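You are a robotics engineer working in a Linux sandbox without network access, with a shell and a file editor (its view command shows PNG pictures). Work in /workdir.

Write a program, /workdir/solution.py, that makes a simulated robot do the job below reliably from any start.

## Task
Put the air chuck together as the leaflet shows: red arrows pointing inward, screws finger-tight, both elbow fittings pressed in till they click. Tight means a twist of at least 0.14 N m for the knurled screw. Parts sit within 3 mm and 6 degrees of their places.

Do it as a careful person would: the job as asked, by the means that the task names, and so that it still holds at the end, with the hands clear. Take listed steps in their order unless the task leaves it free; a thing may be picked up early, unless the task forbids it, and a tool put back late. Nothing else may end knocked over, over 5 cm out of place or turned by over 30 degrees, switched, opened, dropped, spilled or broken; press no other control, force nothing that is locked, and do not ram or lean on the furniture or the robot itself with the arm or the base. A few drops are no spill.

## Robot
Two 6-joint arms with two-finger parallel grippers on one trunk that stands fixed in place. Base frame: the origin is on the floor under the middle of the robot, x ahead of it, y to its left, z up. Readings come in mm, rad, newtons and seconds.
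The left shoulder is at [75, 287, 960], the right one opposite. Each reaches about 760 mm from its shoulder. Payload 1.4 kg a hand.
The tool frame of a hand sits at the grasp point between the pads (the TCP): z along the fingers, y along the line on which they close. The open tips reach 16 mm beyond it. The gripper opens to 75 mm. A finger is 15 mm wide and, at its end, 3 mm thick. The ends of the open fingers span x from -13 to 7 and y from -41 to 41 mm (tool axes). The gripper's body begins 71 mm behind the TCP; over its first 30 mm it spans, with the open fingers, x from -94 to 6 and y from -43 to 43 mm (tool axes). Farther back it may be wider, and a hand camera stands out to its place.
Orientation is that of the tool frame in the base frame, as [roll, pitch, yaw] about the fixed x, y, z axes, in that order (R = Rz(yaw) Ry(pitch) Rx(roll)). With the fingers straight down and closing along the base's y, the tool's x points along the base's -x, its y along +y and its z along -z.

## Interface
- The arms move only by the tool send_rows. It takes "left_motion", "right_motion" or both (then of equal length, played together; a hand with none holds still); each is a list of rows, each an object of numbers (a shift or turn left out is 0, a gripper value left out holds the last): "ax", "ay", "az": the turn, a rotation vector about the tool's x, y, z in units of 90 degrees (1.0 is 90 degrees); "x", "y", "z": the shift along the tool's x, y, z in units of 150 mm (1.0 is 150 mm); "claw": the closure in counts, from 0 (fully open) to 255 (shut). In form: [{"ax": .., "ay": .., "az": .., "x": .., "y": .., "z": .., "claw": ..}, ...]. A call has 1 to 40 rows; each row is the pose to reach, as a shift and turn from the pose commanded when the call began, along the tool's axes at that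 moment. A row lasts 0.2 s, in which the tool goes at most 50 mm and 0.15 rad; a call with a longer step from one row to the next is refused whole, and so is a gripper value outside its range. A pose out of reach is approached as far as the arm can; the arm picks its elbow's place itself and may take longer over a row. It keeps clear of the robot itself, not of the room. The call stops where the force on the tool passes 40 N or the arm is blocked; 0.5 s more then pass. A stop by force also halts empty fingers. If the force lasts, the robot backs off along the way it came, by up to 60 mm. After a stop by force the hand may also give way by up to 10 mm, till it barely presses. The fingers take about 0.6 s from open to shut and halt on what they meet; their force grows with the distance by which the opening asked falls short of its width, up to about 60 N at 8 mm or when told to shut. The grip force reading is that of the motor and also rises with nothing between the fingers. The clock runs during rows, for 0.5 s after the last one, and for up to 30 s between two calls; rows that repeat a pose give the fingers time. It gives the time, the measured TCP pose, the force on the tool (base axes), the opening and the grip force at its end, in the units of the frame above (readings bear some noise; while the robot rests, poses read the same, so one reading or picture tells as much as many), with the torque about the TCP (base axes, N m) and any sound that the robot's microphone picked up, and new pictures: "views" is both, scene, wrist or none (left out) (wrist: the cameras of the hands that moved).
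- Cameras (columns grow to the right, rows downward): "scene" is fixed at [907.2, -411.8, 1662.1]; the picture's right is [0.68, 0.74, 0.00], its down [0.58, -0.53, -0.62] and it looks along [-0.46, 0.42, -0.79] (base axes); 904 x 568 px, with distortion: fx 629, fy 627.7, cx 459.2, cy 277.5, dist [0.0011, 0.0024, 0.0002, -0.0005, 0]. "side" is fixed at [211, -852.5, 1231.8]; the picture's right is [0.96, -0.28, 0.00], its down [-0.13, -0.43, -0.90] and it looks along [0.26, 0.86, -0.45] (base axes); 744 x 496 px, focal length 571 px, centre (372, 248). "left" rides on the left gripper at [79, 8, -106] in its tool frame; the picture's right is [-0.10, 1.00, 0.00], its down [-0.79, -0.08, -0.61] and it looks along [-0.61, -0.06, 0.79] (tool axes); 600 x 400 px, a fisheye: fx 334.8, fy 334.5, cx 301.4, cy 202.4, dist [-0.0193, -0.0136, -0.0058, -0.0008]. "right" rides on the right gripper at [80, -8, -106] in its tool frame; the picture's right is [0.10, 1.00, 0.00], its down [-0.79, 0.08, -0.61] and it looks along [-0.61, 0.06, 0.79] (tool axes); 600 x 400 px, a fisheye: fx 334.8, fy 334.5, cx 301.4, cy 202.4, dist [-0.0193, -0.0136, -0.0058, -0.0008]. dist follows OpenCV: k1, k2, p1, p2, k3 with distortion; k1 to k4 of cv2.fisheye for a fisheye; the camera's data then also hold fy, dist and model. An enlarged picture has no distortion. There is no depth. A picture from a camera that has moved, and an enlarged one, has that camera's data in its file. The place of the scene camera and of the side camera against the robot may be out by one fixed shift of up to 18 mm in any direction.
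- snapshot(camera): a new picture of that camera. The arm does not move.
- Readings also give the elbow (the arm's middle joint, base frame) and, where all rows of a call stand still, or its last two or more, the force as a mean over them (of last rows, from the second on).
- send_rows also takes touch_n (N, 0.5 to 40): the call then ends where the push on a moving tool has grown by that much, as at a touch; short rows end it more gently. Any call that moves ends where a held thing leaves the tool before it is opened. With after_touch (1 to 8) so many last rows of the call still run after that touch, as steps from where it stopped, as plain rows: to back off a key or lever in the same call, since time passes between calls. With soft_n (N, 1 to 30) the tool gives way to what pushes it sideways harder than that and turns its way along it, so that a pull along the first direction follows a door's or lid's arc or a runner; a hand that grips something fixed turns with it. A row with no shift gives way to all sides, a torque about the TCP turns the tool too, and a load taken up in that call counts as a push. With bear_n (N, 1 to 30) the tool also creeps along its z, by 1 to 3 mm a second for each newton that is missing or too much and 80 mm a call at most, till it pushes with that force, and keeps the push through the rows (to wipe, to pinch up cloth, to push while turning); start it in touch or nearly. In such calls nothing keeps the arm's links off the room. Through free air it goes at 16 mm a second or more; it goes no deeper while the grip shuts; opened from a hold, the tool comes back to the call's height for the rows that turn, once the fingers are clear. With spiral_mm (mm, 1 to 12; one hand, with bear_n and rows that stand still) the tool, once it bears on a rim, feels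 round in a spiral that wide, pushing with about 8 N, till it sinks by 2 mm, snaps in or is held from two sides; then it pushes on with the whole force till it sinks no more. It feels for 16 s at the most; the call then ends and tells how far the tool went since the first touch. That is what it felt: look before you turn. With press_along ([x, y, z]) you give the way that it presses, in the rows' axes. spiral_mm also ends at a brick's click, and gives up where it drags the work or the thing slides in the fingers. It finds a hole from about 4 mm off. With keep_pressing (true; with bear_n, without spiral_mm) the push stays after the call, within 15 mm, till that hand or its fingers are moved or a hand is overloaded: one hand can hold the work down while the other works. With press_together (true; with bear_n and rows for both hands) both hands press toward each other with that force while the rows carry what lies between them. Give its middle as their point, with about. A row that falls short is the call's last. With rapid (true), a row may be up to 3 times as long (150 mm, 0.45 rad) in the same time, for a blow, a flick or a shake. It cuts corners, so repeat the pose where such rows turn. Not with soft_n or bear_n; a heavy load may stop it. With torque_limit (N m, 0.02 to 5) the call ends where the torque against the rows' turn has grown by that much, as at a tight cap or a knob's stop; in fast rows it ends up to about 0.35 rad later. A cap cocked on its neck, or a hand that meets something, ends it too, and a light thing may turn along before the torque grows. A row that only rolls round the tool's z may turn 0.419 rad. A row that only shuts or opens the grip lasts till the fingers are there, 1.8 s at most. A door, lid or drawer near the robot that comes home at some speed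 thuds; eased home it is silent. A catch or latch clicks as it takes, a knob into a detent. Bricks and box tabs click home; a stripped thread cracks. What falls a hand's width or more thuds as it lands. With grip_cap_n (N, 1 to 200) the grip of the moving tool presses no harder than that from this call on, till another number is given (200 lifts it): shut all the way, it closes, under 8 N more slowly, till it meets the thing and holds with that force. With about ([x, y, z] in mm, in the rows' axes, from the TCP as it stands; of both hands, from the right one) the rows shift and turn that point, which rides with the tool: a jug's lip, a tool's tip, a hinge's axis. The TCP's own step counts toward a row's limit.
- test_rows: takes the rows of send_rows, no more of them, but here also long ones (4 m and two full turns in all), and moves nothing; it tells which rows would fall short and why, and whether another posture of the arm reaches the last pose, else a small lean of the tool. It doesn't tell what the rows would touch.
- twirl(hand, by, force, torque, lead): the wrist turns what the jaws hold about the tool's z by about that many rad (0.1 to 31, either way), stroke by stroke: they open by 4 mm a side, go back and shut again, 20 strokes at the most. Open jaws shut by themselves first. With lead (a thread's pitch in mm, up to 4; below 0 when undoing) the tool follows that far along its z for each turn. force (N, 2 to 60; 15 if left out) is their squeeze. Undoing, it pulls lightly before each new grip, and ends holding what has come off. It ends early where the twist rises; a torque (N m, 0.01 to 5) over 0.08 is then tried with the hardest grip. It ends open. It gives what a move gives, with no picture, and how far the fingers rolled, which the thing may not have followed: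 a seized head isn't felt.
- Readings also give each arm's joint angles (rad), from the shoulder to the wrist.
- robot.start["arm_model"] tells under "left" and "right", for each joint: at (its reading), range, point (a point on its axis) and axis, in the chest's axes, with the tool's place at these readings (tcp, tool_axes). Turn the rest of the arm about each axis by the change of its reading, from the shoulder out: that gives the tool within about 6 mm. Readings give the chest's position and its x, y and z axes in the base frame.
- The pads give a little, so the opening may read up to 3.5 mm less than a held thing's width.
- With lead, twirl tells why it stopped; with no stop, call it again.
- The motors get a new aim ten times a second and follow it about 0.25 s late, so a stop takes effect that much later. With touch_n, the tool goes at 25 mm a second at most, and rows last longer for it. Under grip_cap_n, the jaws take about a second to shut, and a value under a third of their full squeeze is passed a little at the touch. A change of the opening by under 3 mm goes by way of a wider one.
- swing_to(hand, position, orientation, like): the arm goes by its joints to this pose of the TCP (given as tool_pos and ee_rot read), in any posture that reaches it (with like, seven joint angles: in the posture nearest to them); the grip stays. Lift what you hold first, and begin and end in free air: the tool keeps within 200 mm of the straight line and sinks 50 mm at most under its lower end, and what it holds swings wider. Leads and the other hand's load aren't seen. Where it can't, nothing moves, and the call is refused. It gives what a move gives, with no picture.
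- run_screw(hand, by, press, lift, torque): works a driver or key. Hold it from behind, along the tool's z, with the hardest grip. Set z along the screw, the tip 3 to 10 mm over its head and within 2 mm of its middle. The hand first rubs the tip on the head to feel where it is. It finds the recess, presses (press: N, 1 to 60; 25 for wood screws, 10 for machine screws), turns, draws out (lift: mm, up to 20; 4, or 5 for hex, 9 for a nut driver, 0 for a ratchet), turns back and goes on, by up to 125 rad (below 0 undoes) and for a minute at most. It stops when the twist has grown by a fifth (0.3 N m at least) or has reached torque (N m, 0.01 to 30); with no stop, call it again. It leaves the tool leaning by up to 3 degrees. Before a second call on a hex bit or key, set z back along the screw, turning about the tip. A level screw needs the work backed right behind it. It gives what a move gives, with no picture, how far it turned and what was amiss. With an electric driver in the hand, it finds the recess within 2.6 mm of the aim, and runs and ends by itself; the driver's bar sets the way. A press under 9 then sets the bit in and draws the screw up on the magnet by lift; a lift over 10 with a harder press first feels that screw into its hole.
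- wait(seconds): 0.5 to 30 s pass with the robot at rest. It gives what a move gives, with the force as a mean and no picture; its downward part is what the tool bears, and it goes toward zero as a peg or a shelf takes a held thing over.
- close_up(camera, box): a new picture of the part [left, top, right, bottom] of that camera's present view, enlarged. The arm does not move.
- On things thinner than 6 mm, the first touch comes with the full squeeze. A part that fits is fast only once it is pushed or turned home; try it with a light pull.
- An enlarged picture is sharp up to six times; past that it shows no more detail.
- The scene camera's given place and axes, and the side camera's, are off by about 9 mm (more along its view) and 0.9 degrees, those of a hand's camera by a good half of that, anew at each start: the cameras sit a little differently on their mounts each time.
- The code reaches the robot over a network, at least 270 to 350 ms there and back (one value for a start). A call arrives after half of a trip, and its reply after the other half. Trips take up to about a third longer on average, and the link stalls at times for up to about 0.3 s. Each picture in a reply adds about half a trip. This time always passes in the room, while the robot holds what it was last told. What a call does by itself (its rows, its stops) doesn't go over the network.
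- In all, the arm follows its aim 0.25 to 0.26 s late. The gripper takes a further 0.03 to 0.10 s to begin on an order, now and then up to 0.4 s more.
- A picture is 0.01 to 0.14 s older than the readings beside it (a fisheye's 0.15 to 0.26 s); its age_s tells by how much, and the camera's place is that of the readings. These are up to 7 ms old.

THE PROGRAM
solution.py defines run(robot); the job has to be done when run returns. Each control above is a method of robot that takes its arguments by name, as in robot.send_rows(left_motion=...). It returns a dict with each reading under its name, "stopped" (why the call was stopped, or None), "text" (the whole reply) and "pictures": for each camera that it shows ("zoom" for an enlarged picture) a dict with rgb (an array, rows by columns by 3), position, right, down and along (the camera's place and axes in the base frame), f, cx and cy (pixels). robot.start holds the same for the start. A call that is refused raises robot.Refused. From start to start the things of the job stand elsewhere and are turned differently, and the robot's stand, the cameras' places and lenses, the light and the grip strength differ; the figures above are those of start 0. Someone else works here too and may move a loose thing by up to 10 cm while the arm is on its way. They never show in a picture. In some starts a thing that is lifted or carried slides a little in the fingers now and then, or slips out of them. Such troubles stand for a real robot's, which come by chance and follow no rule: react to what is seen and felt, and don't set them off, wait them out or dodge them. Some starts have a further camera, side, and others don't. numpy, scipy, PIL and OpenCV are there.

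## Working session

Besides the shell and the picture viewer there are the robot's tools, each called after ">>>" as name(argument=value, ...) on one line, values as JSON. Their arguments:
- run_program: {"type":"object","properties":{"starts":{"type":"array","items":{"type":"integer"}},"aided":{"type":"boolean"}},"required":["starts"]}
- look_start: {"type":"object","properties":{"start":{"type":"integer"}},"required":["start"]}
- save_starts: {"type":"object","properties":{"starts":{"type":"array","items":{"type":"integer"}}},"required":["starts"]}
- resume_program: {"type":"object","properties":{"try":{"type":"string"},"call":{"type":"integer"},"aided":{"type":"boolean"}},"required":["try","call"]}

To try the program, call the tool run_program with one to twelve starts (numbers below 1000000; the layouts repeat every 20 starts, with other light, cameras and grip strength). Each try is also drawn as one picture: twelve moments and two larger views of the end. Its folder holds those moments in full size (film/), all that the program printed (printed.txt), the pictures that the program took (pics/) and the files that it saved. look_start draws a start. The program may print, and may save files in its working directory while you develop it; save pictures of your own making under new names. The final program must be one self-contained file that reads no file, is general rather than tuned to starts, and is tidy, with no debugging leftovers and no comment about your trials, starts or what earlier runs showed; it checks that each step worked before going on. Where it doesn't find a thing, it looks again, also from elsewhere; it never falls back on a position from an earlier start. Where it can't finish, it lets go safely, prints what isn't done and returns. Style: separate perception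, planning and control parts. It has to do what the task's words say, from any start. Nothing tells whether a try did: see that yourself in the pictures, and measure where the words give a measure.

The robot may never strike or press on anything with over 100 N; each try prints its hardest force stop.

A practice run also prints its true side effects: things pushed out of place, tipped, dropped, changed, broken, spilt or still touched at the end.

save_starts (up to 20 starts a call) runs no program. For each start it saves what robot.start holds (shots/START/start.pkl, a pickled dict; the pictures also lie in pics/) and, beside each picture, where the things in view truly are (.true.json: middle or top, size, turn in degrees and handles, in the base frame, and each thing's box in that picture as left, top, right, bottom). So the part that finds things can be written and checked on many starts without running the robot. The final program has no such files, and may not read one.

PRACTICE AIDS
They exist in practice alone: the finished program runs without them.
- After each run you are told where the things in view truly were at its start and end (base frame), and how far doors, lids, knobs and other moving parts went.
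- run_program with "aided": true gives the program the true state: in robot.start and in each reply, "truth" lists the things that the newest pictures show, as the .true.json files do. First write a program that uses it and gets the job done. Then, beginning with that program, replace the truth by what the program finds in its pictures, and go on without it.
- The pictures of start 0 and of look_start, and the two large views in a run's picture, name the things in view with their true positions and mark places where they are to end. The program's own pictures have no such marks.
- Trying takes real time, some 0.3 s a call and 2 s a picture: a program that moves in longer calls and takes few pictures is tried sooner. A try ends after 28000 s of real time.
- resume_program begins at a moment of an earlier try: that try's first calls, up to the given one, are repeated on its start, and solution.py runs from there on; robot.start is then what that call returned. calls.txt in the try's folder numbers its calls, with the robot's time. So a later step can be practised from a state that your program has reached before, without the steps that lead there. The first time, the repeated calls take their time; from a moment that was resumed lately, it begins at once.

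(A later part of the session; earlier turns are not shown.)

>>> run_program(starts=[216,403,404,406,408,410,412,414,415,416,436,456])

```text
start 216: the program ran to its end; ended at 125 s after 40 calls; force stops 0; side effects: none; picture: runs/033_start216/film.png
truly, at the start (base frame, mm): green spring middle [428.0, 410.0, 768.0], turned -96.0 degrees; green spring middle [422.0, 356.0, 768.0], turned -96.0 degrees; green spring middle [416.0, 301.0, 768.0], turned -96.0 degrees; bronze piston middle [644.0, 387.0, 748.0], turned -65.0 degrees; wedge slide middle [434.0, 239.0, 764.0], turned -2.0 degrees; wedge slide middle [428.0, 187.0, 764.0], turned -10.0 degrees; red seal ring middle [628.0, 203.0, 757.0], turned -92.0 degrees; chuck cover middle [651.0, -253.0, 759.0], turned -70.0 degrees; locating block middle [426.0, -200.0, 769.0], turned 1.0 degrees; locating block middle [424.0, -244.0, 769.0], turned -5.0 degrees; locating block middle [423.0, -288.0, 769.0], turned 1.0 degrees; locating block middle [422.0, -332.0, 770.0], turned -5.0 degrees; knurled screw middle [481.0, -216.0, 761.0], turned -92.0 degrees; knurled screw middle [479.0, -286.0, 761.0], turned -92.0 degrees; knurled screw middle [477.0, -356.0, 761.0], turned -92.0 degrees; knurled screw middle [475.0, -426.0, 761.0], turned -92.0 degrees
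truly, at the end (base frame, mm): green spring middle [428.0, 410.0, 768.0], turned -96.0 degrees; green spring middle [422.0, 356.0, 768.0], turned -96.0 degrees; green spring middle [416.0, 301.0, 768.0], turned -96.0 degrees; bronze piston middle [644.0, 387.0, 748.0], turned -65.0 degrees; wedge slide middle [434.0, 239.0, 764.0], turned -2.0 degrees; wedge slide middle [428.0, 187.0, 764.0], turned -10.0 degrees; red seal ring middle [628.0, 203.0, 757.0], turned -92.0 degrees; chuck cover middle [651.0, -253.0, 759.0], turned -70.0 degrees; locating block middle [426.0, -200.0, 769.0], turned 1.0 degrees; locating block middle [424.0, -244.0, 769.0], turned -5.0 degrees; locating block middle [423.0, -288.0, 769.0], turned 1.0 degrees; locating block middle [422.0, -332.0, 770.0], turned -5.0 degrees; knurled screw middle [481.0, -216.0, 761.0], turned -92.0 degrees; knurled screw middle [479.0, -286.0, 761.0], turned -92.0 degrees; knurled screw middle [477.0, -356.0, 761.0], turned -92.0 degrees; knurled screw middle [475.0, -426.0, 761.0], turned -92.0 degrees
[3, 2, 1, 1, 1, 4, 2, 4] 0.62 [572. -33. 802.] 124

start 403: the program ran to its end; ended at 125 s after 41 calls; force stops 0; side effects: none; picture: runs/033_start403/film.png
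truly, at the start (base frame, mm): green spring middle [382.0, 425.0, 768.0], turned -87.0 degrees; green spring middle [384.0, 370.0, 768.0], turned -87.0 degrees; green spring middle [387.0, 315.0, 768.0], turned -87.0 degrees; bronze piston middle [689.0, 373.0, 748.0], turned -81.0 degrees; wedge slide middle [414.0, 257.0, 764.0], turned 7.0 degrees; wedge slide middle [416.0, 205.0, 764.0], turned -1.0 degrees; red seal ring middle [622.0, 204.0, 757.0], turned -101.0 degrees; chuck cover middle [638.0, -250.0, 759.0], turned -76.0 degrees; locating block middle [383.0, -186.0, 769.0], turned 11.0 degrees; locating block middle [390.0, -229.0, 769.0], turned 5.0 degrees; locating block middle [396.0, -273.0, 769.0], turned 11.0 degrees; locating block middle [402.0, -317.0, 770.0], turned 5.0 degrees; knurled screw middle [441.0, -193.0, 761.0], turned -82.0 degrees; knurled screw middle [451.0, -262.0, 761.0], turned -82.0 degrees; knurled screw middle [461.0, -331.0, 761.0], turned -82.0 degrees; knurled screw middle [471.0, -401.0, 761.0], turned -82.0 degrees
truly, at the end (base frame, mm): green spring middle [382.0, 425.0, 768.0], turned -87.0 degrees; green spring middle [384.0, 370.0, 768.0], turned -87.0 degrees; green spring middle [387.0, 315.0, 768.0], turned -87.0 degrees; bronze piston middle [689.0, 373.0, 748.0], turned -81.0 degrees; wedge slide middle [414.0, 257.0, 764.0], turned 7.0 degrees; wedge slide middle [416.0, 205.0, 764.0], turned -1.0 degrees; red seal ring middle [622.0, 204.0, 757.0], turned -101.0 degrees; chuck cover middle [638.0, -250.0, 759.0], turned -76.0 degrees; locating block middle [383.0, -186.0, 769.0], turned 11.0 degrees; locating block middle [390.0, -229.0, 769.0], turned 5.0 degrees; locating block middle [396.0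, -273.0, 769.0], turned 11.0 degrees; locating block middle [402.0, -317.0, 770.0], turned 5.0 degrees; knurled screw middle [441.0, -193.0, 761.0], turned -82.0 degrees; knurled screw middle [451.0, -262.0, 761.0], turned -82.0 degrees; knurled screw middle [461.0, -331.0, 761.0], turned -82.0 degrees; knurled screw middle [471.0, -401.0, 761.0], turned -82.0 degrees
[3, 2, 1, 1, 1, 4, 2, 4] 0.62 [571. -20. 802.] 124

start 404: the program ran to its end; ended at 128 s after 41 calls; force stops 0; side effects: none; picture: runs/033_start404/film.png
truly, at the start (base frame, mm): green spring middle [421.0, 395.0, 768.0], turned -97.0 degrees; green spring middle [414.0, 340.0, 768.0], turned -97.0 degrees; green spring middle [407.0, 285.0, 768.0], turned -97.0 degrees; bronze piston middle [613.0, 404.0, 748.0], turned -81.0 degrees; wedge slide middle [424.0, 223.0, 764.0], turned -3.0 degrees; wedge slide middle [417.0, 171.0, 764.0], turned -11.0 degrees; red seal ring middle [612.0, 224.0, 757.0], turned -97.0 degrees; chuck cover middle [615.0, -223.0, 759.0], turned -84.0 degrees; locating block middle [429.0, -195.0, 769.0], turned 3.0 degrees; locating block middle [429.0, -239.0, 769.0], turned -3.0 degrees; locating block middle [429.0, -283.0, 769.0], turned 3.0 degrees; locating block middle [429.0, -327.0, 770.0], turned -3.0 degrees; knurled screw middle [485.0, -210.0, 761.0], turned -90.0 degrees; knurled screw middle [485.0, -280.0, 761.0], turned -90.0 degrees; knurled screw middle [485.0, -350.0, 761.0], turned -90.0 degrees; knurled screw middle [485.0, -420.0, 761.0], turned -90.0 degrees
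truly, at the end (base frame, mm): green spring middle [421.0, 395.0, 768.0], turned -97.0 degrees; green spring middle [414.0, 340.0, 768.0], turned -97.0 degrees; green spring middle [407.0, 285.0, 768.0], turned -97.0 degrees; bronze piston middle [613.0, 404.0, 748.0], turned -81.0 degrees; wedge slide middle [424.0, 223.0, 764.0], turned -3.0 degrees; wedge slide middle [417.0, 171.0, 764.0], turned -11.0 degrees; red seal ring middle [612.0, 224.0, 757.0], turned -97.0 degrees; chuck cover middle [615.0, -223.0, 759.0], turned -84.0 degrees; locating block middle [429.0, -195.0, 769.0], turned 3.0 degrees; locating block middle [429.0, -239.0, 769.0], turned -3.0 degrees; locating block middle [429.0, -283.0, 769.0], turned 3.0 degrees; locating block middle [429.0, -327.0, 770.0], turned -3.0 degrees; knurled screw middle [485.0, -210.0, 761.0], turned -90.0 degrees; knurled screw middle [485.0, -280.0, 761.0], turned -90.0 degrees; knurled screw middle [485.0, -350.0, 761.0], turned -90.0 degrees; knurled screw middle [485.0, -420.0, 761.0], turned -90.0 degrees
[3, 2, 1, 1, 1, 2, 2, 3] 0.52 [562.  -2. 802.] 127

start 406: the program ran to its end; ended at 130 s after 42 calls; force stops 0; side effects: none; picture: runs/033_start406/film.png
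truly, at the start (base frame, mm): green spring middle [427.0, 385.0, 768.0], turned -100.0 degrees; green spring middle [418.0, 331.0, 768.0], turned -100.0 degrees; green spring middle [408.0, 276.0, 768.0], turned -100.0 degrees; bronze piston middle [675.0, 409.0, 748.0], turned -86.0 degrees; wedge slide middle [422.0, 213.0, 764.0], turned -6.0 degrees; wedge slide middle [413.0, 162.0, 764.0], turned -14.0 degrees; red seal ring middle [637.0, 213.0, 757.0], turned -81.0 degrees; chuck cover middle [611.0, -258.0, 759.0], turned -69.0 degrees; locating block middle [386.0, -159.0, 769.0], turned 8.0 degrees; locating block middle [390.0, -203.0, 769.0], turned 2.0 degrees; locating block middle [394.0, -247.0, 769.0], turned 8.0 degrees; locating block middle [397.0, -291.0, 770.0], turned 2.0 degrees; knurled screw middle [443.0, -170.0, 761.0], turned -85.0 degrees; knurled screw middle [449.0, -239.0, 761.0], turned -85.0 degrees; knurled screw middle [455.0, -309.0, 761.0], turned -85.0 degrees; knurled screw middle [461.0, -379.0, 761.0], turned -85.0 degrees
truly, at the end (base frame, mm): green spring middle [427.0, 385.0, 768.0], turned -100.0 degrees; green spring middle [418.0, 331.0, 768.0], turned -100.0 degrees; green spring middle [408.0, 276.0, 768.0], turned -100.0 degrees; bronze piston middle [675.0, 409.0, 748.0], turned -86.0 degrees; wedge slide middle [422.0, 213.0, 764.0], turned -6.0 degrees; wedge slide middle [413.0, 162.0, 764.0], turned -14.0 degrees; red seal ring middle [637.0, 213.0, 757.0], turned -81.0 degrees; chuck cover middle [611.0, -258.0, 759.0], turned -69.0 degrees; locating block middle [386.0, -159.0, 769.0], turned 8.0 degrees; locating block middle [390.0, -203.0, 769.0], turned 2.0 degrees; locating block middle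 [394.0, -247.0, 769.0], turned 8.0 degrees; locating block middle [397.0, -291.0, 770.0], turned 2.0 degrees; knurled screw middle [443.0, -170.0, 761.0], turned -85.0 degrees; knurled screw middle [449.0, -239.0, 761.0], turned -85.0 degrees; knurled screw middle [455.0, -309.0, 761.0], turned -85.0 degrees; knurled screw middle [461.0, -379.0, 761.0], turned -85.0 degrees
[3, 2, 1, 0, 1, 4, 2, 4] 0.68 [564.  -2. 801.] 129

start 408: the program ran to its end; ended at 125 s after 41 calls; force stops 0; side effects: none; picture: runs/033_start408/film.png
truly, at the start (base frame, mm): green spring middle [391.0, 423.0, 768.0], turned -84.0 degrees; green spring middle [397.0, 369.0, 768.0], turned -84.0 degrees; green spring middle [403.0, 314.0, 768.0], turned -84.0 degrees; bronze piston middle [589.0, 405.0, 748.0], turned -58.0 degrees; wedge slide middle [434.0, 257.0, 764.0], turned 10.0 degrees; wedge slide middle [440.0, 205.0, 764.0], turned 2.0 degrees; red seal ring middle [623.0, 211.0, 757.0], turned -92.0 degrees; chuck cover middle [646.0, -252.0, 759.0], turned -83.0 degrees; locating block middle [377.0, -159.0, 769.0], turned 11.0 degrees; locating block middle [383.0, -202.0, 769.0], turned 5.0 degrees; locating block middle [390.0, -246.0, 769.0], turned 11.0 degrees; locating block middle [396.0, -289.0, 770.0], turned 5.0 degrees; knurled screw middle [435.0, -165.0, 761.0], turned -82.0 degrees; knurled screw middle [445.0, -235.0, 761.0], turned -82.0 degrees; knurled screw middle [455.0, -304.0, 761.0], turned -82.0 degrees; knurled screw middle [465.0, -373.0, 761.0], turned -82.0 degrees
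truly, at the end (base frame, mm): green spring middle [391.0, 423.0, 768.0], turned -84.0 degrees; green spring middle [397.0, 369.0, 768.0], turned -84.0 degrees; green spring middle [403.0, 314.0, 768.0], turned -84.0 degrees; bronze piston middle [589.0, 405.0, 748.0], turned -58.0 degrees; wedge slide middle [434.0, 257.0, 764.0], turned 10.0 degrees; wedge slide middle [440.0, 205.0, 764.0], turned 2.0 degrees; red seal ring middle [623.0, 211.0, 757.0], turned -92.0 degrees; chuck cover middle [646.0, -252.0, 759.0], turned -83.0 degrees; locating block middle [377.0, -159.0, 769.0], turned 11.0 degrees; locating block middle [383.0, -202.0, 769.0], turned 5.0 degrees; locating block middle [390.0, -246.0, 769.0], turned 11.0 degrees; locating block middle [396.0, -289.0, 770.0], turned 5.0 degrees; knurled screw middle [435.0, -165.0, 761.0], turned -82.0 degrees; knurled screw middle [445.0, -235.0, 761.0], turned -82.0 degrees; knurled screw middle [455.0, -304.0, 761.0], turned -82.0 degrees; knurled screw middle [465.0, -373.0, 761.0], turned -82.0 degrees
[3, 2, 1, 1, 1, 4, 2, 4] 0.54 [561. -13. 803.] 124

start 410: the program ran to its end; ended at 126 s after 40 calls; force stops 0; side effects: none; picture: runs/033_start410/film.png
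truly, at the start (base frame, mm): green spring middle [402.0, 401.0, 768.0], turned -83.0 degrees; green spring middle [409.0, 346.0, 768.0], turned -83.0 degrees; green spring middle [416.0, 292.0, 768.0], turned -83.0 degrees; bronze piston middle [597.0, 391.0, 748.0], turned -118.0 degrees; wedge slide middle [447.0, 235.0, 764.0], turned 11.0 degrees; wedge slide middle [454.0, 184.0, 764.0], turned 3.0 degrees; red seal ring middle [624.0, 209.0, 757.0], turned -88.0 degrees; chuck cover middle [630.0, -225.0, 759.0], turned -76.0 degrees; locating block middle [397.0, -145.0, 769.0], turned 4.0 degrees; locating block middle [397.0, -189.0, 769.0], turned -2.0 degrees; locating block middle [397.0, -233.0, 769.0], turned 4.0 degrees; locating block middle [398.0, -277.0, 770.0], turned -2.0 degrees; knurled screw middle [453.0, -159.0, 761.0], turned -89.0 degrees; knurled screw middle [453.0, -229.0, 761.0], turned -89.0 degrees; knurled screw middle [454.0, -299.0, 761.0], turned -89.0 degrees; knurled screw middle [455.0, -369.0, 761.0], turned -89.0 degrees
truly, at the end (base frame, mm): green spring middle [402.0, 401.0, 768.0], turned -83.0 degrees; green spring middle [409.0, 346.0, 768.0], turned -83.0 degrees; green spring middle [416.0, 292.0, 768.0], turned -83.0 degrees; bronze piston middle [597.0, 391.0, 748.0], turned -118.0 degrees; wedge slide middle [447.0, 235.0, 764.0], turned 11.0 degrees; wedge slide middle [454.0, 184.0, 764.0], turned 3.0 degrees; red seal ring middle [624.0, 209.0, 757.0], turned -88.0 degrees; chuck cover middle [630.0, -225.0, 759.0], turned -76.0 degrees; locating block middle [397.0, -145.0, 769.0], turned 4.0 degrees; locating block middle [397.0, -189.0, 769.0], turned -2.0 degrees; locating block middle [397.0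, -233.0, 769.0], turned 4.0 degrees; locating block middle [398.0, -277.0, 770.0], turned -2.0 degrees; knurled screw middle [453.0, -159.0, 761.0], turned -89.0 degrees; knurled screw middle [453.0, -229.0, 761.0], turned -89.0 degrees; knurled screw middle [454.0, -299.0, 761.0], turned -89.0 degrees; knurled screw middle [455.0, -369.0, 761.0], turned -89.0 degrees
[3, 2, 1, 1, 1, 4, 2, 3] 0.58 [568.   4. 802.] 125

start 412: the program ran to its end; ended at 126 s after 40 calls; force stops 0; side effects: none; picture: runs/033_start412/film.png
truly, at the start (base frame, mm): green spring middle [418.0, 394.0, 768.0], turned -98.0 degrees; green spring middle [410.0, 340.0, 768.0], turned -98.0 degrees; green spring middle [402.0, 286.0, 768.0], turned -98.0 degrees; bronze piston middle [687.0, 386.0, 748.0], turned -117.0 degrees; wedge slide middle [417.0, 223.0, 764.0], turned -4.0 degrees; wedge slide middle [410.0, 171.0, 764.0], turned -12.0 degrees; red seal ring middle [668.0, 195.0, 757.0], turned -97.0 degrees; chuck cover middle [605.0, -275.0, 759.0], turned -98.0 degrees; locating block middle [415.0, -184.0, 769.0], turned -5.0 degrees; locating block middle [408.0, -227.0, 769.0], turned -11.0 degrees; locating block middle [402.0, -271.0, 769.0], turned -5.0 degrees; locating block middle [396.0, -314.0, 770.0], turned -11.0 degrees; knurled screw middle [468.0, -206.0, 761.0], turned -98.0 degrees; knurled screw middle [458.0, -276.0, 761.0], turned -98.0 degrees; knurled screw middle [448.0, -345.0, 761.0], turned -98.0 degrees; knurled screw middle [438.0, -414.0, 761.0], turned -98.0 degrees
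truly, at the end (base frame, mm): green spring middle [418.0, 394.0, 768.0], turned -98.0 degrees; green spring middle [410.0, 340.0, 768.0], turned -98.0 degrees; green spring middle [402.0, 286.0, 768.0], turned -98.0 degrees; bronze piston middle [687.0, 386.0, 748.0], turned -117.0 degrees; wedge slide middle [417.0, 223.0, 764.0], turned -4.0 degrees; wedge slide middle [410.0, 171.0, 764.0], turned -12.0 degrees; red seal ring middle [668.0, 195.0, 757.0], turned -97.0 degrees; chuck cover middle [605.0, -275.0, 759.0], turned -98.0 degrees; locating block middle [415.0, -184.0, 769.0], turned -5.0 degrees; locating block middle [408.0, -227.0, 769.0], turned -11.0 degrees; locating block middle [402.0, -271.0, 769.0], turned -5.0 degrees; locating block middle [396.0, -314.0, 770.0], turned -11.0 degrees; knurled screw middle [468.0, -206.0, 761.0], turned -98.0 degrees; knurled screw middle [458.0, -276.0, 761.0], turned -98.0 degrees; knurled screw middle [448.0, -345.0, 761.0], turned -98.0 degrees; knurled screw middle [438.0, -414.0, 761.0], turned -98.0 degrees
[3, 2, 1, 1, 1, 4, 2, 3] 0.61 [567.   8. 802.] 125

start 414: the program ran to its end; ended at 125 s after 41 calls; force stops 0; side effects: none; picture: runs/033_start414/film.png
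truly, at the start (base frame, mm): green spring middle [388.0, 391.0, 768.0], turned -88.0 degrees; green spring middle [389.0, 336.0, 768.0], turned -88.0 degrees; green spring middle [391.0, 282.0, 768.0], turned -88.0 degrees; bronze piston middle [640.0, 403.0, 748.0], turned -95.0 degrees; wedge slide middle [417.0, 222.0, 764.0], turned 6.0 degrees; wedge slide middle [418.0, 170.0, 764.0], turned -2.0 degrees; red seal ring middle [598.0, 235.0, 757.0], turned -89.0 degrees; chuck cover middle [594.0, -254.0, 759.0], turned -80.0 degrees; locating block middle [382.0, -182.0, 769.0], turned 1.0 degrees; locating block middle [380.0, -226.0, 769.0], turned -5.0 degrees; locating block middle [379.0, -270.0, 769.0], turned 1.0 degrees; locating block middle [378.0, -314.0, 770.0], turned -5.0 degrees; knurled screw middle [437.0, -198.0, 761.0], turned -92.0 degrees; knurled screw middle [435.0, -268.0, 761.0], turned -92.0 degrees; knurled screw middle [433.0, -338.0, 761.0], turned -92.0 degrees; knurled screw middle [431.0, -408.0, 761.0], turned -92.0 degrees
truly, at the end (base frame, mm): green spring middle [388.0, 391.0, 768.0], turned -88.0 degrees; green spring middle [389.0, 336.0, 768.0], turned -88.0 degrees; green spring middle [391.0, 282.0, 768.0], turned -88.0 degrees; bronze piston middle [640.0, 403.0, 748.0], turned -95.0 degrees; wedge slide middle [417.0, 222.0, 764.0], turned 6.0 degrees; wedge slide middle [418.0, 170.0, 764.0], turned -2.0 degrees; red seal ring middle [598.0, 235.0, 757.0], turned -89.0 degrees; chuck cover middle [594.0, -254.0, 759.0], turned -80.0 degrees; locating block middle [382.0, -182.0, 769.0], turned 1.0 degrees; locating block middle [380.0, -226.0, 769.0], turned -5.0 degrees; locating block middle [379.0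, -270.0, 769.0], turned 1.0 degrees; locating block middle [378.0, -314.0, 770.0], turned -5.0 degrees; knurled screw middle [437.0, -198.0, 761.0], turned -92.0 degrees; knurled screw middle [435.0, -268.0, 761.0], turned -92.0 degrees; knurled screw middle [433.0, -338.0, 761.0], turned -92.0 degrees; knurled screw middle [431.0, -408.0, 761.0], turned -92.0 degrees
[3, 2, 1, 1, 1, 4, 2, 3] 0.64 [566. -10. 802.] 124

start 415: the program ran to its end; ended at 122 s after 40 calls; force stops 0; side effects: none; picture: runs/033_start415/film.png
truly, at the start (base frame, mm): green spring middle [380.0, 401.0, 768.0], turned -90.0 degrees; green spring middle [381.0, 346.0, 768.0], turned -90.0 degrees; green spring middle [381.0, 291.0, 768.0], turned -90.0 degrees; bronze piston middle [621.0, 396.0, 748.0], turned -97.0 degrees; wedge slide middle [406.0, 232.0, 764.0], turned 4.0 degrees; wedge slide middle [406.0, 180.0, 764.0], turned -4.0 degrees; red seal ring middle [569.0, 233.0, 757.0], turned -92.0 degrees; chuck cover middle [601.0, -244.0, 759.0], turned -92.0 degrees; locating block middle [403.0, -163.0, 769.0], turned -2.0 degrees; locating block middle [399.0, -207.0, 769.0], turned -8.0 degrees; locating block middle [395.0, -250.0, 769.0], turned -2.0 degrees; locating block middle [391.0, -294.0, 770.0], turned -8.0 degrees; knurled screw middle [458.0, -183.0, 761.0], turned -95.0 degrees; knurled screw middle [451.0, -253.0, 761.0], turned -95.0 degrees; knurled screw middle [445.0, -322.0, 761.0], turned -95.0 degrees; knurled screw middle [438.0, -392.0, 761.0], turned -95.0 degrees
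truly, at the end (base frame, mm): green spring middle [380.0, 401.0, 768.0], turned -90.0 degrees; green spring middle [381.0, 346.0, 768.0], turned -90.0 degrees; green spring middle [381.0, 291.0, 768.0], turned -90.0 degrees; bronze piston middle [621.0, 396.0, 748.0], turned -97.0 degrees; wedge slide middle [406.0, 232.0, 764.0], turned 4.0 degrees; wedge slide middle [406.0, 180.0, 764.0], turned -4.0 degrees; red seal ring middle [569.0, 233.0, 757.0], turned -92.0 degrees; chuck cover middle [601.0, -244.0, 759.0], turned -92.0 degrees; locating block middle [403.0, -163.0, 769.0], turned -2.0 degrees; locating block middle [399.0, -207.0, 769.0], turned -8.0 degrees; locating block middle [395.0, -250.0, 769.0], turned -2.0 degrees; locating block middle [391.0, -294.0, 770.0], turned -8.0 degrees; knurled screw middle [458.0, -183.0, 761.0], turned -95.0 degrees; knurled screw middle [451.0, -253.0, 761.0], turned -95.0 degrees; knurled screw middle [445.0, -322.0, 761.0], turned -95.0 degrees; knurled screw middle [438.0, -392.0, 761.0], turned -95.0 degrees
[3, 2, 1, 1, 1, 4, 2, 3] 0.67 [563.  -9. 803.] 121

start 416: the program ran to its end; ended at 125 s after 41 calls; force stops 0; side effects: none; picture: runs/033_start416/film.png
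truly, at the start (base frame, mm): green spring middle [428.0, 410.0, 768.0], turned -96.0 degrees; green spring middle [422.0, 356.0, 768.0], turned -96.0 degrees; green spring middle [416.0, 301.0, 768.0], turned -96.0 degrees; bronze piston middle [644.0, 387.0, 748.0], turned -65.0 degrees; wedge slide middle [434.0, 239.0, 764.0], turned -2.0 degrees; wedge slide middle [428.0, 187.0, 764.0], turned -10.0 degrees; red seal ring middle [628.0, 203.0, 757.0], turned -92.0 degrees; chuck cover middle [651.0, -253.0, 759.0], turned -70.0 degrees; locating block middle [426.0, -200.0, 769.0], turned 1.0 degrees; locating block middle [424.0, -244.0, 769.0], turned -5.0 degrees; locating block middle [423.0, -288.0, 769.0], turned 1.0 degrees; locating block middle [422.0, -332.0, 770.0], turned -5.0 degrees; knurled screw middle [481.0, -216.0, 761.0], turned -92.0 degrees; knurled screw middle [479.0, -286.0, 761.0], turned -92.0 degrees; knurled screw middle [477.0, -356.0, 761.0], turned -92.0 degrees; knurled screw middle [475.0, -426.0, 761.0], turned -92.0 degrees
truly, at the end (base frame, mm): green spring middle [428.0, 410.0, 768.0], turned -96.0 degrees; green spring middle [422.0, 356.0, 768.0], turned -96.0 degrees; green spring middle [416.0, 301.0, 768.0], turned -96.0 degrees; bronze piston middle [644.0, 387.0, 748.0], turned -65.0 degrees; wedge slide middle [434.0, 239.0, 764.0], turned -2.0 degrees; wedge slide middle [428.0, 187.0, 764.0], turned -10.0 degrees; red seal ring middle [628.0, 203.0, 757.0], turned -92.0 degrees; chuck cover middle [651.0, -253.0, 759.0], turned -70.0 degrees; locating block middle [426.0, -200.0, 769.0], turned 1.0 degrees; locating block middle [424.0, -244.0, 769.0], turned -5.0 degrees; locating block middle [423.0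, -288.0, 769.0], turned 1.0 degrees; locating block middle [422.0, -332.0, 770.0], turned -5.0 degrees; knurled screw middle [481.0, -216.0, 761.0], turned -92.0 degrees; knurled screw middle [479.0, -286.0, 761.0], turned -92.0 degrees; knurled screw middle [477.0, -356.0, 761.0], turned -92.0 degrees; knurled screw middle [475.0, -426.0, 761.0], turned -92.0 degrees
[3, 2, 1, 1, 1, 4, 2, 4] 0.61 [573. -33. 803.] 124

start 436: the program ran to its end; ended at 120 s after 40 calls; force stops 0; side effects: none; picture: runs/033_start436/film.png
truly, at the start (base frame, mm): green spring middle [428.0, 410.0, 768.0], turned -96.0 degrees; green spring middle [422.0, 356.0, 768.0], turned -96.0 degrees; green spring middle [416.0, 301.0, 768.0], turned -96.0 degrees; bronze piston middle [644.0, 387.0, 748.0], turned -65.0 degrees; wedge slide middle [434.0, 239.0, 764.0], turned -2.0 degrees; wedge slide middle [428.0, 187.0, 764.0], turned -10.0 degrees; red seal ring middle [628.0, 203.0, 757.0], turned -92.0 degrees; chuck cover middle [651.0, -253.0, 759.0], turned -70.0 degrees; locating block middle [426.0, -200.0, 769.0], turned 1.0 degrees; locating block middle [424.0, -244.0, 769.0], turned -5.0 degrees; locating block middle [423.0, -288.0, 769.0], turned 1.0 degrees; locating block middle [422.0, -332.0, 770.0], turned -5.0 degrees; knurled screw middle [481.0, -216.0, 761.0], turned -92.0 degrees; knurled screw middle [479.0, -286.0, 761.0], turned -92.0 degrees; knurled screw middle [477.0, -356.0, 761.0], turned -92.0 degrees; knurled screw middle [475.0, -426.0, 761.0], turned -92.0 degrees
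truly, at the end (base frame, mm): green spring middle [428.0, 410.0, 768.0], turned -96.0 degrees; green spring middle [422.0, 356.0, 768.0], turned -96.0 degrees; green spring middle [416.0, 301.0, 768.0], turned -96.0 degrees; bronze piston middle [644.0, 387.0, 748.0], turned -65.0 degrees; wedge slide middle [434.0, 239.0, 764.0], turned -2.0 degrees; wedge slide middle [428.0, 187.0, 764.0], turned -10.0 degrees; red seal ring middle [628.0, 203.0, 757.0], turned -92.0 degrees; chuck cover middle [651.0, -253.0, 759.0], turned -70.0 degrees; locating block middle [426.0, -200.0, 769.0], turned 1.0 degrees; locating block middle [424.0, -244.0, 769.0], turned -5.0 degrees; locating block middle [423.0, -288.0, 769.0], turned 1.0 degrees; locating block middle [422.0, -332.0, 770.0], turned -5.0 degrees; knurled screw middle [481.0, -216.0, 761.0], turned -92.0 degrees; knurled screw middle [479.0, -286.0, 761.0], turned -92.0 degrees; knurled screw middle [477.0, -356.0, 761.0], turned -92.0 degrees; knurled screw middle [475.0, -426.0, 761.0], turned -92.0 degrees
[3, 2, 1, 1, 1, 4, 2, 4] 0.56 [571. -31. 802.] 120

start 456: the program ran to its end; ended at 124 s after 40 calls; force stops 0; side effects: none; picture: runs/033_start456/film.png
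truly, at the start (base frame, mm): green spring middle [428.0, 410.0, 768.0], turned -96.0 degrees; green spring middle [422.0, 356.0, 768.0], turned -96.0 degrees; green spring middle [416.0, 301.0, 768.0], turned -96.0 degrees; bronze piston middle [644.0, 387.0, 748.0], turned -65.0 degrees; wedge slide middle [434.0, 239.0, 764.0], turned -2.0 degrees; wedge slide middle [428.0, 187.0, 764.0], turned -10.0 degrees; red seal ring middle [628.0, 203.0, 757.0], turned -92.0 degrees; chuck cover middle [651.0, -253.0, 759.0], turned -70.0 degrees; locating block middle [426.0, -200.0, 769.0], turned 1.0 degrees; locating block middle [424.0, -244.0, 769.0], turned -5.0 degrees; locating block middle [423.0, -288.0, 769.0], turned 1.0 degrees; locating block middle [422.0, -332.0, 770.0], turned -5.0 degrees; knurled screw middle [481.0, -216.0, 761.0], turned -92.0 degrees; knurled screw middle [479.0, -286.0, 761.0], turned -92.0 degrees; knurled screw middle [477.0, -356.0, 761.0], turned -92.0 degrees; knurled screw middle [475.0, -426.0, 761.0], turned -92.0 degrees
truly, at the end (base frame, mm): green spring middle [428.0, 410.0, 768.0], turned -96.0 degrees; green spring middle [422.0, 356.0, 768.0], turned -96.0 degrees; green spring middle [416.0, 301.0, 768.0], turned -96.0 degrees; bronze piston middle [644.0, 387.0, 748.0], turned -65.0 degrees; wedge slide middle [434.0, 239.0, 764.0], turned -2.0 degrees; wedge slide middle [428.0, 187.0, 764.0], turned -10.0 degrees; red seal ring middle [628.0, 203.0, 757.0], turned -92.0 degrees; chuck cover middle [651.0, -253.0, 759.0], turned -70.0 degrees; locating block middle [426.0, -200.0, 769.0], turned 1.0 degrees; locating block middle [424.0, -244.0, 769.0], turned -5.0 degrees; locating block middle [423.0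, -288.0, 769.0], turned 1.0 degrees; locating block middle [422.0, -332.0, 770.0], turned -5.0 degrees; knurled screw middle [481.0, -216.0, 761.0], turned -92.0 degrees; knurled screw middle [479.0, -286.0, 761.0], turned -92.0 degrees; knurled screw middle [477.0, -356.0, 761.0], turned -92.0 degrees; knurled screw middle [475.0, -426.0, 761.0], turned -92.0 degrees
[3, 2, 1, 1, 1, 4, 2, 4] 0.57 [572. -32. 802.] 124
```

```bash
cd /workdir; cat src/e_kinds.py; grep -h "shot.*survey" runs/033_start40[46]/log.txt; grep -h "] survey" runs/033_start40[46]/log.txt | cut -c1-900; dev/T 2 620 033_start404:2 033_start406:1 033_start410:2 033_start412:2
```

```text
# ======================================================================================
# The kinds of part: how each is recognised, held and seated
# ======================================================================================

TRAY, RAILS = Body.BENCH + 18, Body.BENCH + 14


class Hold:
    """Where the point tip of the fingers goes on an upright part, their heading, and its width between them.

    short is how far above its seat the part must be let go, because the fingers are in the way. With snug, the part
    is lowered that far short of its seat and then pushed that way against a wall. A hold that is unsure is avoided.
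    """

    def __init__(self, point, heading, width, tip=FINGERTIP, short=0.0, snug=(0, 0, 0), unsure=False):
        self.point, self.heading, self.width = np.array(point, float), heading, width
        self.tip, self.short, self.snug, self.unsure = tip, short, np.array(snug, float), unsure

    def spans(self, opening):
        """Whether shut fingers with this opening have the part between them."""
        return abs(opening + 1 - self.width) < 3.5


class Kind:
    """A kind of part.

    colour shows at the marks. period is the turn (degrees) after which it is the same, 0 if it is round; decoy is a
    turn after which it looks nearly the same. level is the height at which it is laid out. depth is how far it sinks
    into its seat, and of that it takes force or turning for the last proud mm. weight and squeeze are in N. tumbles
    are the turns (degrees about x and y) by which it may come to rest otherwise than upright. foot is the middle of
    what enters the seat.
    """

    def __init__(self, name, shape, colour, marks, holds, level, depth, weight, period=0, decoy=0, proud=0, squeeze=200,
                 tumbles=(), foot=(0, 0, 0)):
        self.name, self.shape, self.colour, self.marks = name, shape, colour, np.array(marks, float)
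        self.holds, self.level, self.depth, self.weight = holds, level, depth, weight
        self.period, self.decoy, self.proud, self.squeeze, self.foot = period, decoy, proud, squeeze, foot
        self.points = np.vstack([shape.edges(eye)[0] for eye in 300 * np.array([[1, 1, 1], [-1, -1, -1], [1, -1, 0.1]])])
        turns = [pose(R=rot(np.array([*turn, 0]) * DEG)) for turn in tumbles]
        self.tumbles = [shifted(T, -apply(T, shape.middle) * [1, 1, 0] - UP * apply(T, self.points)[:, 2].min()) for T in turns]

    @property
    def big(self):
        return self.shape.radius > 40

    @property
    def grain(self):
        return 4.0 if self.big else 1.5

    @property
    def plain(self):
        """The share of its edges from which a fit leaves no doubt."""
        return 0.72 if self.big or self is SCREW else 0.8

    def likenesses(self):
        """Turns about its axis that leave the part as it is."""
        return [flat(0, 0, 0, yaw) for yaw in np.arange(0, 360, self.period or (10 if self.big else 5))]

    def misfit(self, T, goal):
        """How far the part's middle (mm) and its turn (degrees) in the pose T are from the pose goal."""
        X, middle = inv(goal) @ T, self.shape.middle
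        yaw = wrap(yaw_of(X), self.period) if self.period else 0
        return apply(X, middle) - middle, np.hypot(tilt_of(X), yaw)


SPRING = Kind('spring', Spring(), is_green, [(0, 0, 10)], [Hold((0, 0, 13), 0, 16)], TRAY, 4.8, 0.1, squeeze=25,
              tumbles=[(0, 90)])
PISTON = Kind('piston', Piston(), is_yellow, [(30, 0, 6), (-30, 0, 6)], [Hold((0, 0, 10.5), 0, 46)], Body.BENCH, 29, 3.4)
SLIDE = Kind('slide', Slide(), is_red, [(-9, 0, 12.5)],
             [Hold((x, 0, 6), h, 16, snug=(2.2, 0, 0), unsure=True) for x in (-4, -12) for h in (0, 180)]
             + [Hold((0, -2.5 * a, 6.3), 90 * a, 52, FINGER_CORNER, 6.4, (1.2, 0, 0)) for a in (1, -1)],
             TRAY, 12.7, 0.7, period=360, decoy=180, tumbles=[(90, 0), (-90, 0), (180, 0)], foot=(17, 0, 0))
RING = Kind('ring', Ring(), is_red, [(74, 0, 6), (-74, 0, 6), (0, 74, 6), (0, -74, 6)],
            [Hold((-3, 73.5 * a, 1), 0, 5, FINGER_CORNER, 6, (0, 0.3 * a, 0)) for a in (1, -1)], RAILS, 6, 0.2, squeeze=40)
COVER = Kind('cover', Cover(), is_dark, [(25, 25, 10), (-25, -25, 10)],
             [Hold(yawed(h) @ [0, y, 4.5], h, 55) for h in range(-90, 90, 10) for y in (47.5, -47.5)],
             RAILS, 8, 4.3, period=180, decoy=90)
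SCREW = Kind('screw', Screw(), is_dark, [(0, 0, 28)], [Hold((0, 0, 22), 0, 20)], TRAY - 12, 17, 0.3, proud=7,
             tumbles=[(0, 90), (0, 180)])
BLOCK = Kind('block', Block(), is_grey, [(0, 0, 22)], [Hold((0, 0, 11), 0, 12), Hold((0, 0, 11), 90, 24)],
             TRAY, 5, 0.4, period=180, tumbles=[(90, 0), (0, 90)])
ELBOW = Kind('elbow', Elbow(), is_white, [(0, 0, 22)],
             [Hold((0, 0, 9), 0, 14)] + [Hold((-5.75, 0, 12), h, 25.5, unsure=True) for h in (90, -90)],
             TRAY, 11, 0.1, period=360, proud=5, tumbles=[(90, 0), (-90, 0)])
KINDS = [SPRING, SLIDE, RING, PISTON, COVER, SCREW, ELBOW, BLOCK]
# Wide open fingers astride a seated slide, the wall beyond it and the ring.
OVER_WALL = [Hold((4.3, -2.5 * a, 6.3), 90 * a, 71.8, FINGER_CORNER) for a in (1, -1)]


class Thing:
    """One part and where it was last seen.

    It is handed if a hand has put it there, astray if it has fallen there, and fast if it can no longer be lifted.
    bumps are solids that fingers have come down on beside it.
    """

    def __init__(self, kind, T, share=0.0):
        self.kind, self.T, self.share = kind, T, share
        self.doubt = np.eye(3) * 9.0
        self.handed = self.astray = self.fast = False
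        self.bumps = []

    @property
    def tumbled(self):
        return bool(tilt_of(self.T) > 35)

    @property
    def ground(self):
        """The height of the surface that it rests on, or that it sticks in."""
        if self.kind.proud and not self.tumbled:
            return self.T[2, 3] + (12 if self.kind is SCREW else 0)
        return apply(self.T, self.kind.points)[:, 2].min()

    @property
    def middle(self):
        return apply(self.T, self.kind.shape.middle)

    @property
    def solid(self):
        return self.kind.shape, self.T

    def update(self, fit, eye):
        """Takes in a new sighting, which says little about the distance from its camera."""
        shape = self.kind.shape
        seen = apply(fit.T, shape.middle)
        error, ray = seen - self.middle, unit(seen - eye)
        doubt = 0.1 * np.eye(3) + np.outer(ray, ray) * (0.3 + shape.rough * norm(seen - eye) / shape.radius) ** 2
        moved = norm(np.cross(error, ray)) > 5 and error @ np.linalg.solve(self.doubt + doubt, error) > 16
        before = self.doubt + np.eye(3) * (100 if moved else 0.4)
        gain = before @ np.linalg.inv(before + doubt)
        self.T, self.doubt, self.share = shifted(fit.T, gain @ error - error), before - gain @ before, fit.share


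# ======================================================================================
# Perception: finding loose parts
# ======================================================================================


def spots_in(kind, x0, x1, y0, y1, z):
    """A level grid of rows and columns that is fine enough to find a kind of part on it."""
    xs, ys = np.arange(x0, x1, kind.grain), np.arange(y0, y1, kind.grain)
    return (level_grid(xs, ys) + UP * z).reshape(len(ys), len(xs), 3)


def scan(view, kind, rest, spots, others=(), keep=6, alone=False):
    """Likely poses of a kind that lies like the pose rest, shifted to one of the spots and turned about the upright.

    With alone, only patches of its colour that are not much larger than itself are tried.
    """
    shape, upright, spots = kind.shape, tilt_of(rest) < 10, spots.reshape(-1, 3)
    step, tile, turn = kind.grain, 48 if alone else 120, 20 if kind.big else 12
    scale = view.scale(spots.mean(0))
    shiny = not upright and kind in (SLIDE, BLOCK)
    gate = (kind.colour(cv2.blur(view.rgb, (3, 3)).astype(np.float32)) | shiny).astype(np.uint8)
    if alone:
        _, labels, stats, _ = cv2.connectedComponentsWithStats(gate)
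        gate[(stats[:, 2:4].max(1) > 70 * scale)[labels]] = 0
    gate = cv2.dilate(gate, np.ones((2 * int(scale * step) + 3,) * 2))
    tiles, scored = np.floor(spots[:, :2] / tile) @ [1, 1000], []
    for shifts in (spots[tiles == k] for k in np.unique(tiles)):
        for yaw in np.arange(0, (kind.period if upright else 360) or 1, turn):
            T = flat(0, 0, 0, yaw) @ rest
            uv = view.project(apply(T, kind.marks) + shifts[:, None])
            at = np.clip(uv, 0, view.size - 1).astype(int)
            marked = shifts[(view.contains(uv) & (gate[at[..., 1], at[..., 0]] > 0)).mean(1) >= 0.5]
            if len(marked):
                centre = marked[len(marked) // 2]
                score = score_places(view, shape, shifted(T, centre), marked - centre, step, others)
                scored += [(score[i], shifted(T, marked[i])) for i in np.argsort(-score)[:40:4] if score[i] > 0.06]
    return distinct(scored, shape.radius, keep, turn=181)


def fit_part(views, kind, T, prior, reach, others):
    """Fits a part's edges; a slide's fit counts for less where its arrow would show but no red does."""
    fit = fit_shape(views, kind.shape, T, prior, reach, others)
    arrow = apply(fit.T, kind.marks + UP * 0.2)
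    for view in views if kind is SLIDE else ():
        faces = unit(view.camera[:3, 3] - arrow[0]) @ fit.T[:3, 2] > 0.25
        if faces and in_sight(view, arrow, [*view.blockers, *others])[0]:
            red = is_red(sample(view.rgb, view.project(arrow)[None]).astype(np.float32)).any()
            fit.share += (0.05 if red else -0.3) / len(views)
    return fit


def refine(view, kind, T, others=(), span=3.0, turn=10, height=2.0, lean=0.7):
    """The best fit of a resting thing near the pose T."""
    turns = kind.period or tilt_of(T) > 10
    yaws = np.arange(-turn, turn + 1, 5) if turns else [0]
    starts = search_shape(view, kind.shape, T, span, yaws, 2.0 if kind.big else 1.0, others)
    if kind.decoy and turn:
        starts += [turned(S, S[:3, 2] * kind.decoy * DEG, apply(S, kind.shape.middle)) for S in starts]
    doubt = [6, 6, height], [lean, lean, 8 if turns else 0.01]
    fits = [fit_part([view], kind, S, prior_about(S, pose(S[:3, 3]), *doubt), 4 if kind.big else 2, others) for S in starts]
    return max(fits, key=lambda fit: fit.share)


def refine_askew(view, kind, fit, others):
    """A better fit, if there is one, of a thing that may lean on something."""
    for lean in (14, 7, 3.5) if fit.share > 0.25 else ():
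        middle, fits = apply(fit.T, kind.shape.middle), [fit]
        for heading in range(0, 360, 60):
            S = turned(fit.T, yawed(heading)[0] * lean * DEG, middle)
            S = search_shape(view, kind.shape, S, 6 if kind.big else 2, step=2.0 if kind.big else 1.0, others=others)[0]
            fits.append(fit_part([view], kind, S, prior_about(S, pose(middle), 8, 6), 5 if kind.big else 2.5, others))
        best = max(fits, key=lambda f: f.share)
        fit = best if best.share > fit.share + 0.05 else fit
    return fit


def level_solid(z):
    """A table top at height z, as a solid."""
    return Slab(), pose((0, 0, z))


def prior_about(T, frame, shift, turn):
    """Information on the pose T, from standard deviations along and about the axes of another frame."""
    X = inv(frame) @ T
    R = X[:3, :3]
    carry = np.block([[R, np.cross(X[:3, 3], R.T).T], [np.zeros((3, 3)), R]])
    return carry.T @ spread(shift, turn) @ carry
[39 120]    shot 1 survey
[41 127]    shot 2 survey
[40 121]    shot 1 survey
[42 129]    shot 2 survey
[39 120] survey ('spring', 1.04, 417.0, 396.0, 755.0, 0) ('spring', 1.03, 409.0, 341.0, 756.0, 0) ('spring', 1.02, 403.0, 286.0, 755.0, 0) ('slide', 0.79, 417.0, 224.0, 757.0, -3) ('slide', 0.77, 410.0, 173.0, 757.0, -11) ('ring', 0.74, 605.0, 224.0, 751.0, 0) ('piston', 0.52, 605.0, 405.0, 738.0, 0)
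[41 127] survey ('spring', 1.04, 417.0, 396.0, 755.0, 0) ('spring', 1.03, 409.0, 341.0, 756.0, 0) ('spring', 1.02, 403.0, 286.0, 755.0, 0) ('slide', 0.79, 417.0, 224.0, 757.0, -3) ('slide', 0.77, 410.0, 173.0, 757.0, -11) ('ring', 0.74, 605.0, 224.0, 751.0, 0) ('piston', 0.52, 605.0, 405.0, 738.0, 0) ('cover', 0.76, 610.0, -225.0, 751.0, -174) ('screw', 0.91, 482.0, -424.0, 742.0, 0) ('screw', 0.9, 481.0, -353.0, 742.0, 0) ('elbow', 0.68, 425.0, -431.0, 756.0, -1) ('elbow', 0.66, 425.0, -381.0, 757.0, -1) ('block', 0.8, 424.0, -330.0, 757.0, -3) ('block', 0.75, 423.0, -286.0, 757.0, 3) ('block', 0.61, 423.0, -243.0, 757.0, -2)
[40 121] survey ('spring', 1.01, 430.0, 390.0, 754.0, 0) ('spring', 1.0, 420.0, 336.0, 754.0, 0) ('spring', 0.98, 410.0, 282.0, 754.0, 0) ('slide', 0.83, 421.0, 219.0, 754.0, -6) ('slide', 0.82, 411.0, 169.0, 755.0, -14) ('ring', 0.93, 635.0, 217.0, 748.0, 0)
[42 129] survey ('spring', 1.01, 430.0, 390.0, 754.0, 0) ('spring', 1.0, 420.0, 336.0, 754.0, 0) ('spring', 0.98, 410.0, 282.0, 754.0, 0) ('slide', 0.83, 421.0, 219.0, 754.0, -6) ('slide', 0.82, 411.0, 169.0, 755.0, -14) ('ring', 0.93, 635.0, 217.0, 748.0, 0) ('cover', 0.79, 614.0, -265.0, 751.0, 20) ('screw', 0.92, 464.0, -386.0, 742.0, 0) ('screw', 0.92, 458.0, -315.0, 742.0, 0) ('screw', 0.91, 452.0, -245.0, 741.0, 0) ('screw', 0.91, 447.0, -175.0, 741.0, 0) ('elbow', 0.69, 403.0, -347.0, 756.0, 3) ('elbow', 0.68, 407.0, -397.0, 756.0, 4) ('block', 0.79, 399.0, -297.0, 756.0, 1) ('block', 0.75, 388.0, -166.0, 756.0, 5) ('block', 0.72, 392.0, -209.0, 756.0, 0) ('block', 0.71, 395.0, -253.0, 756.0, 9)
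```

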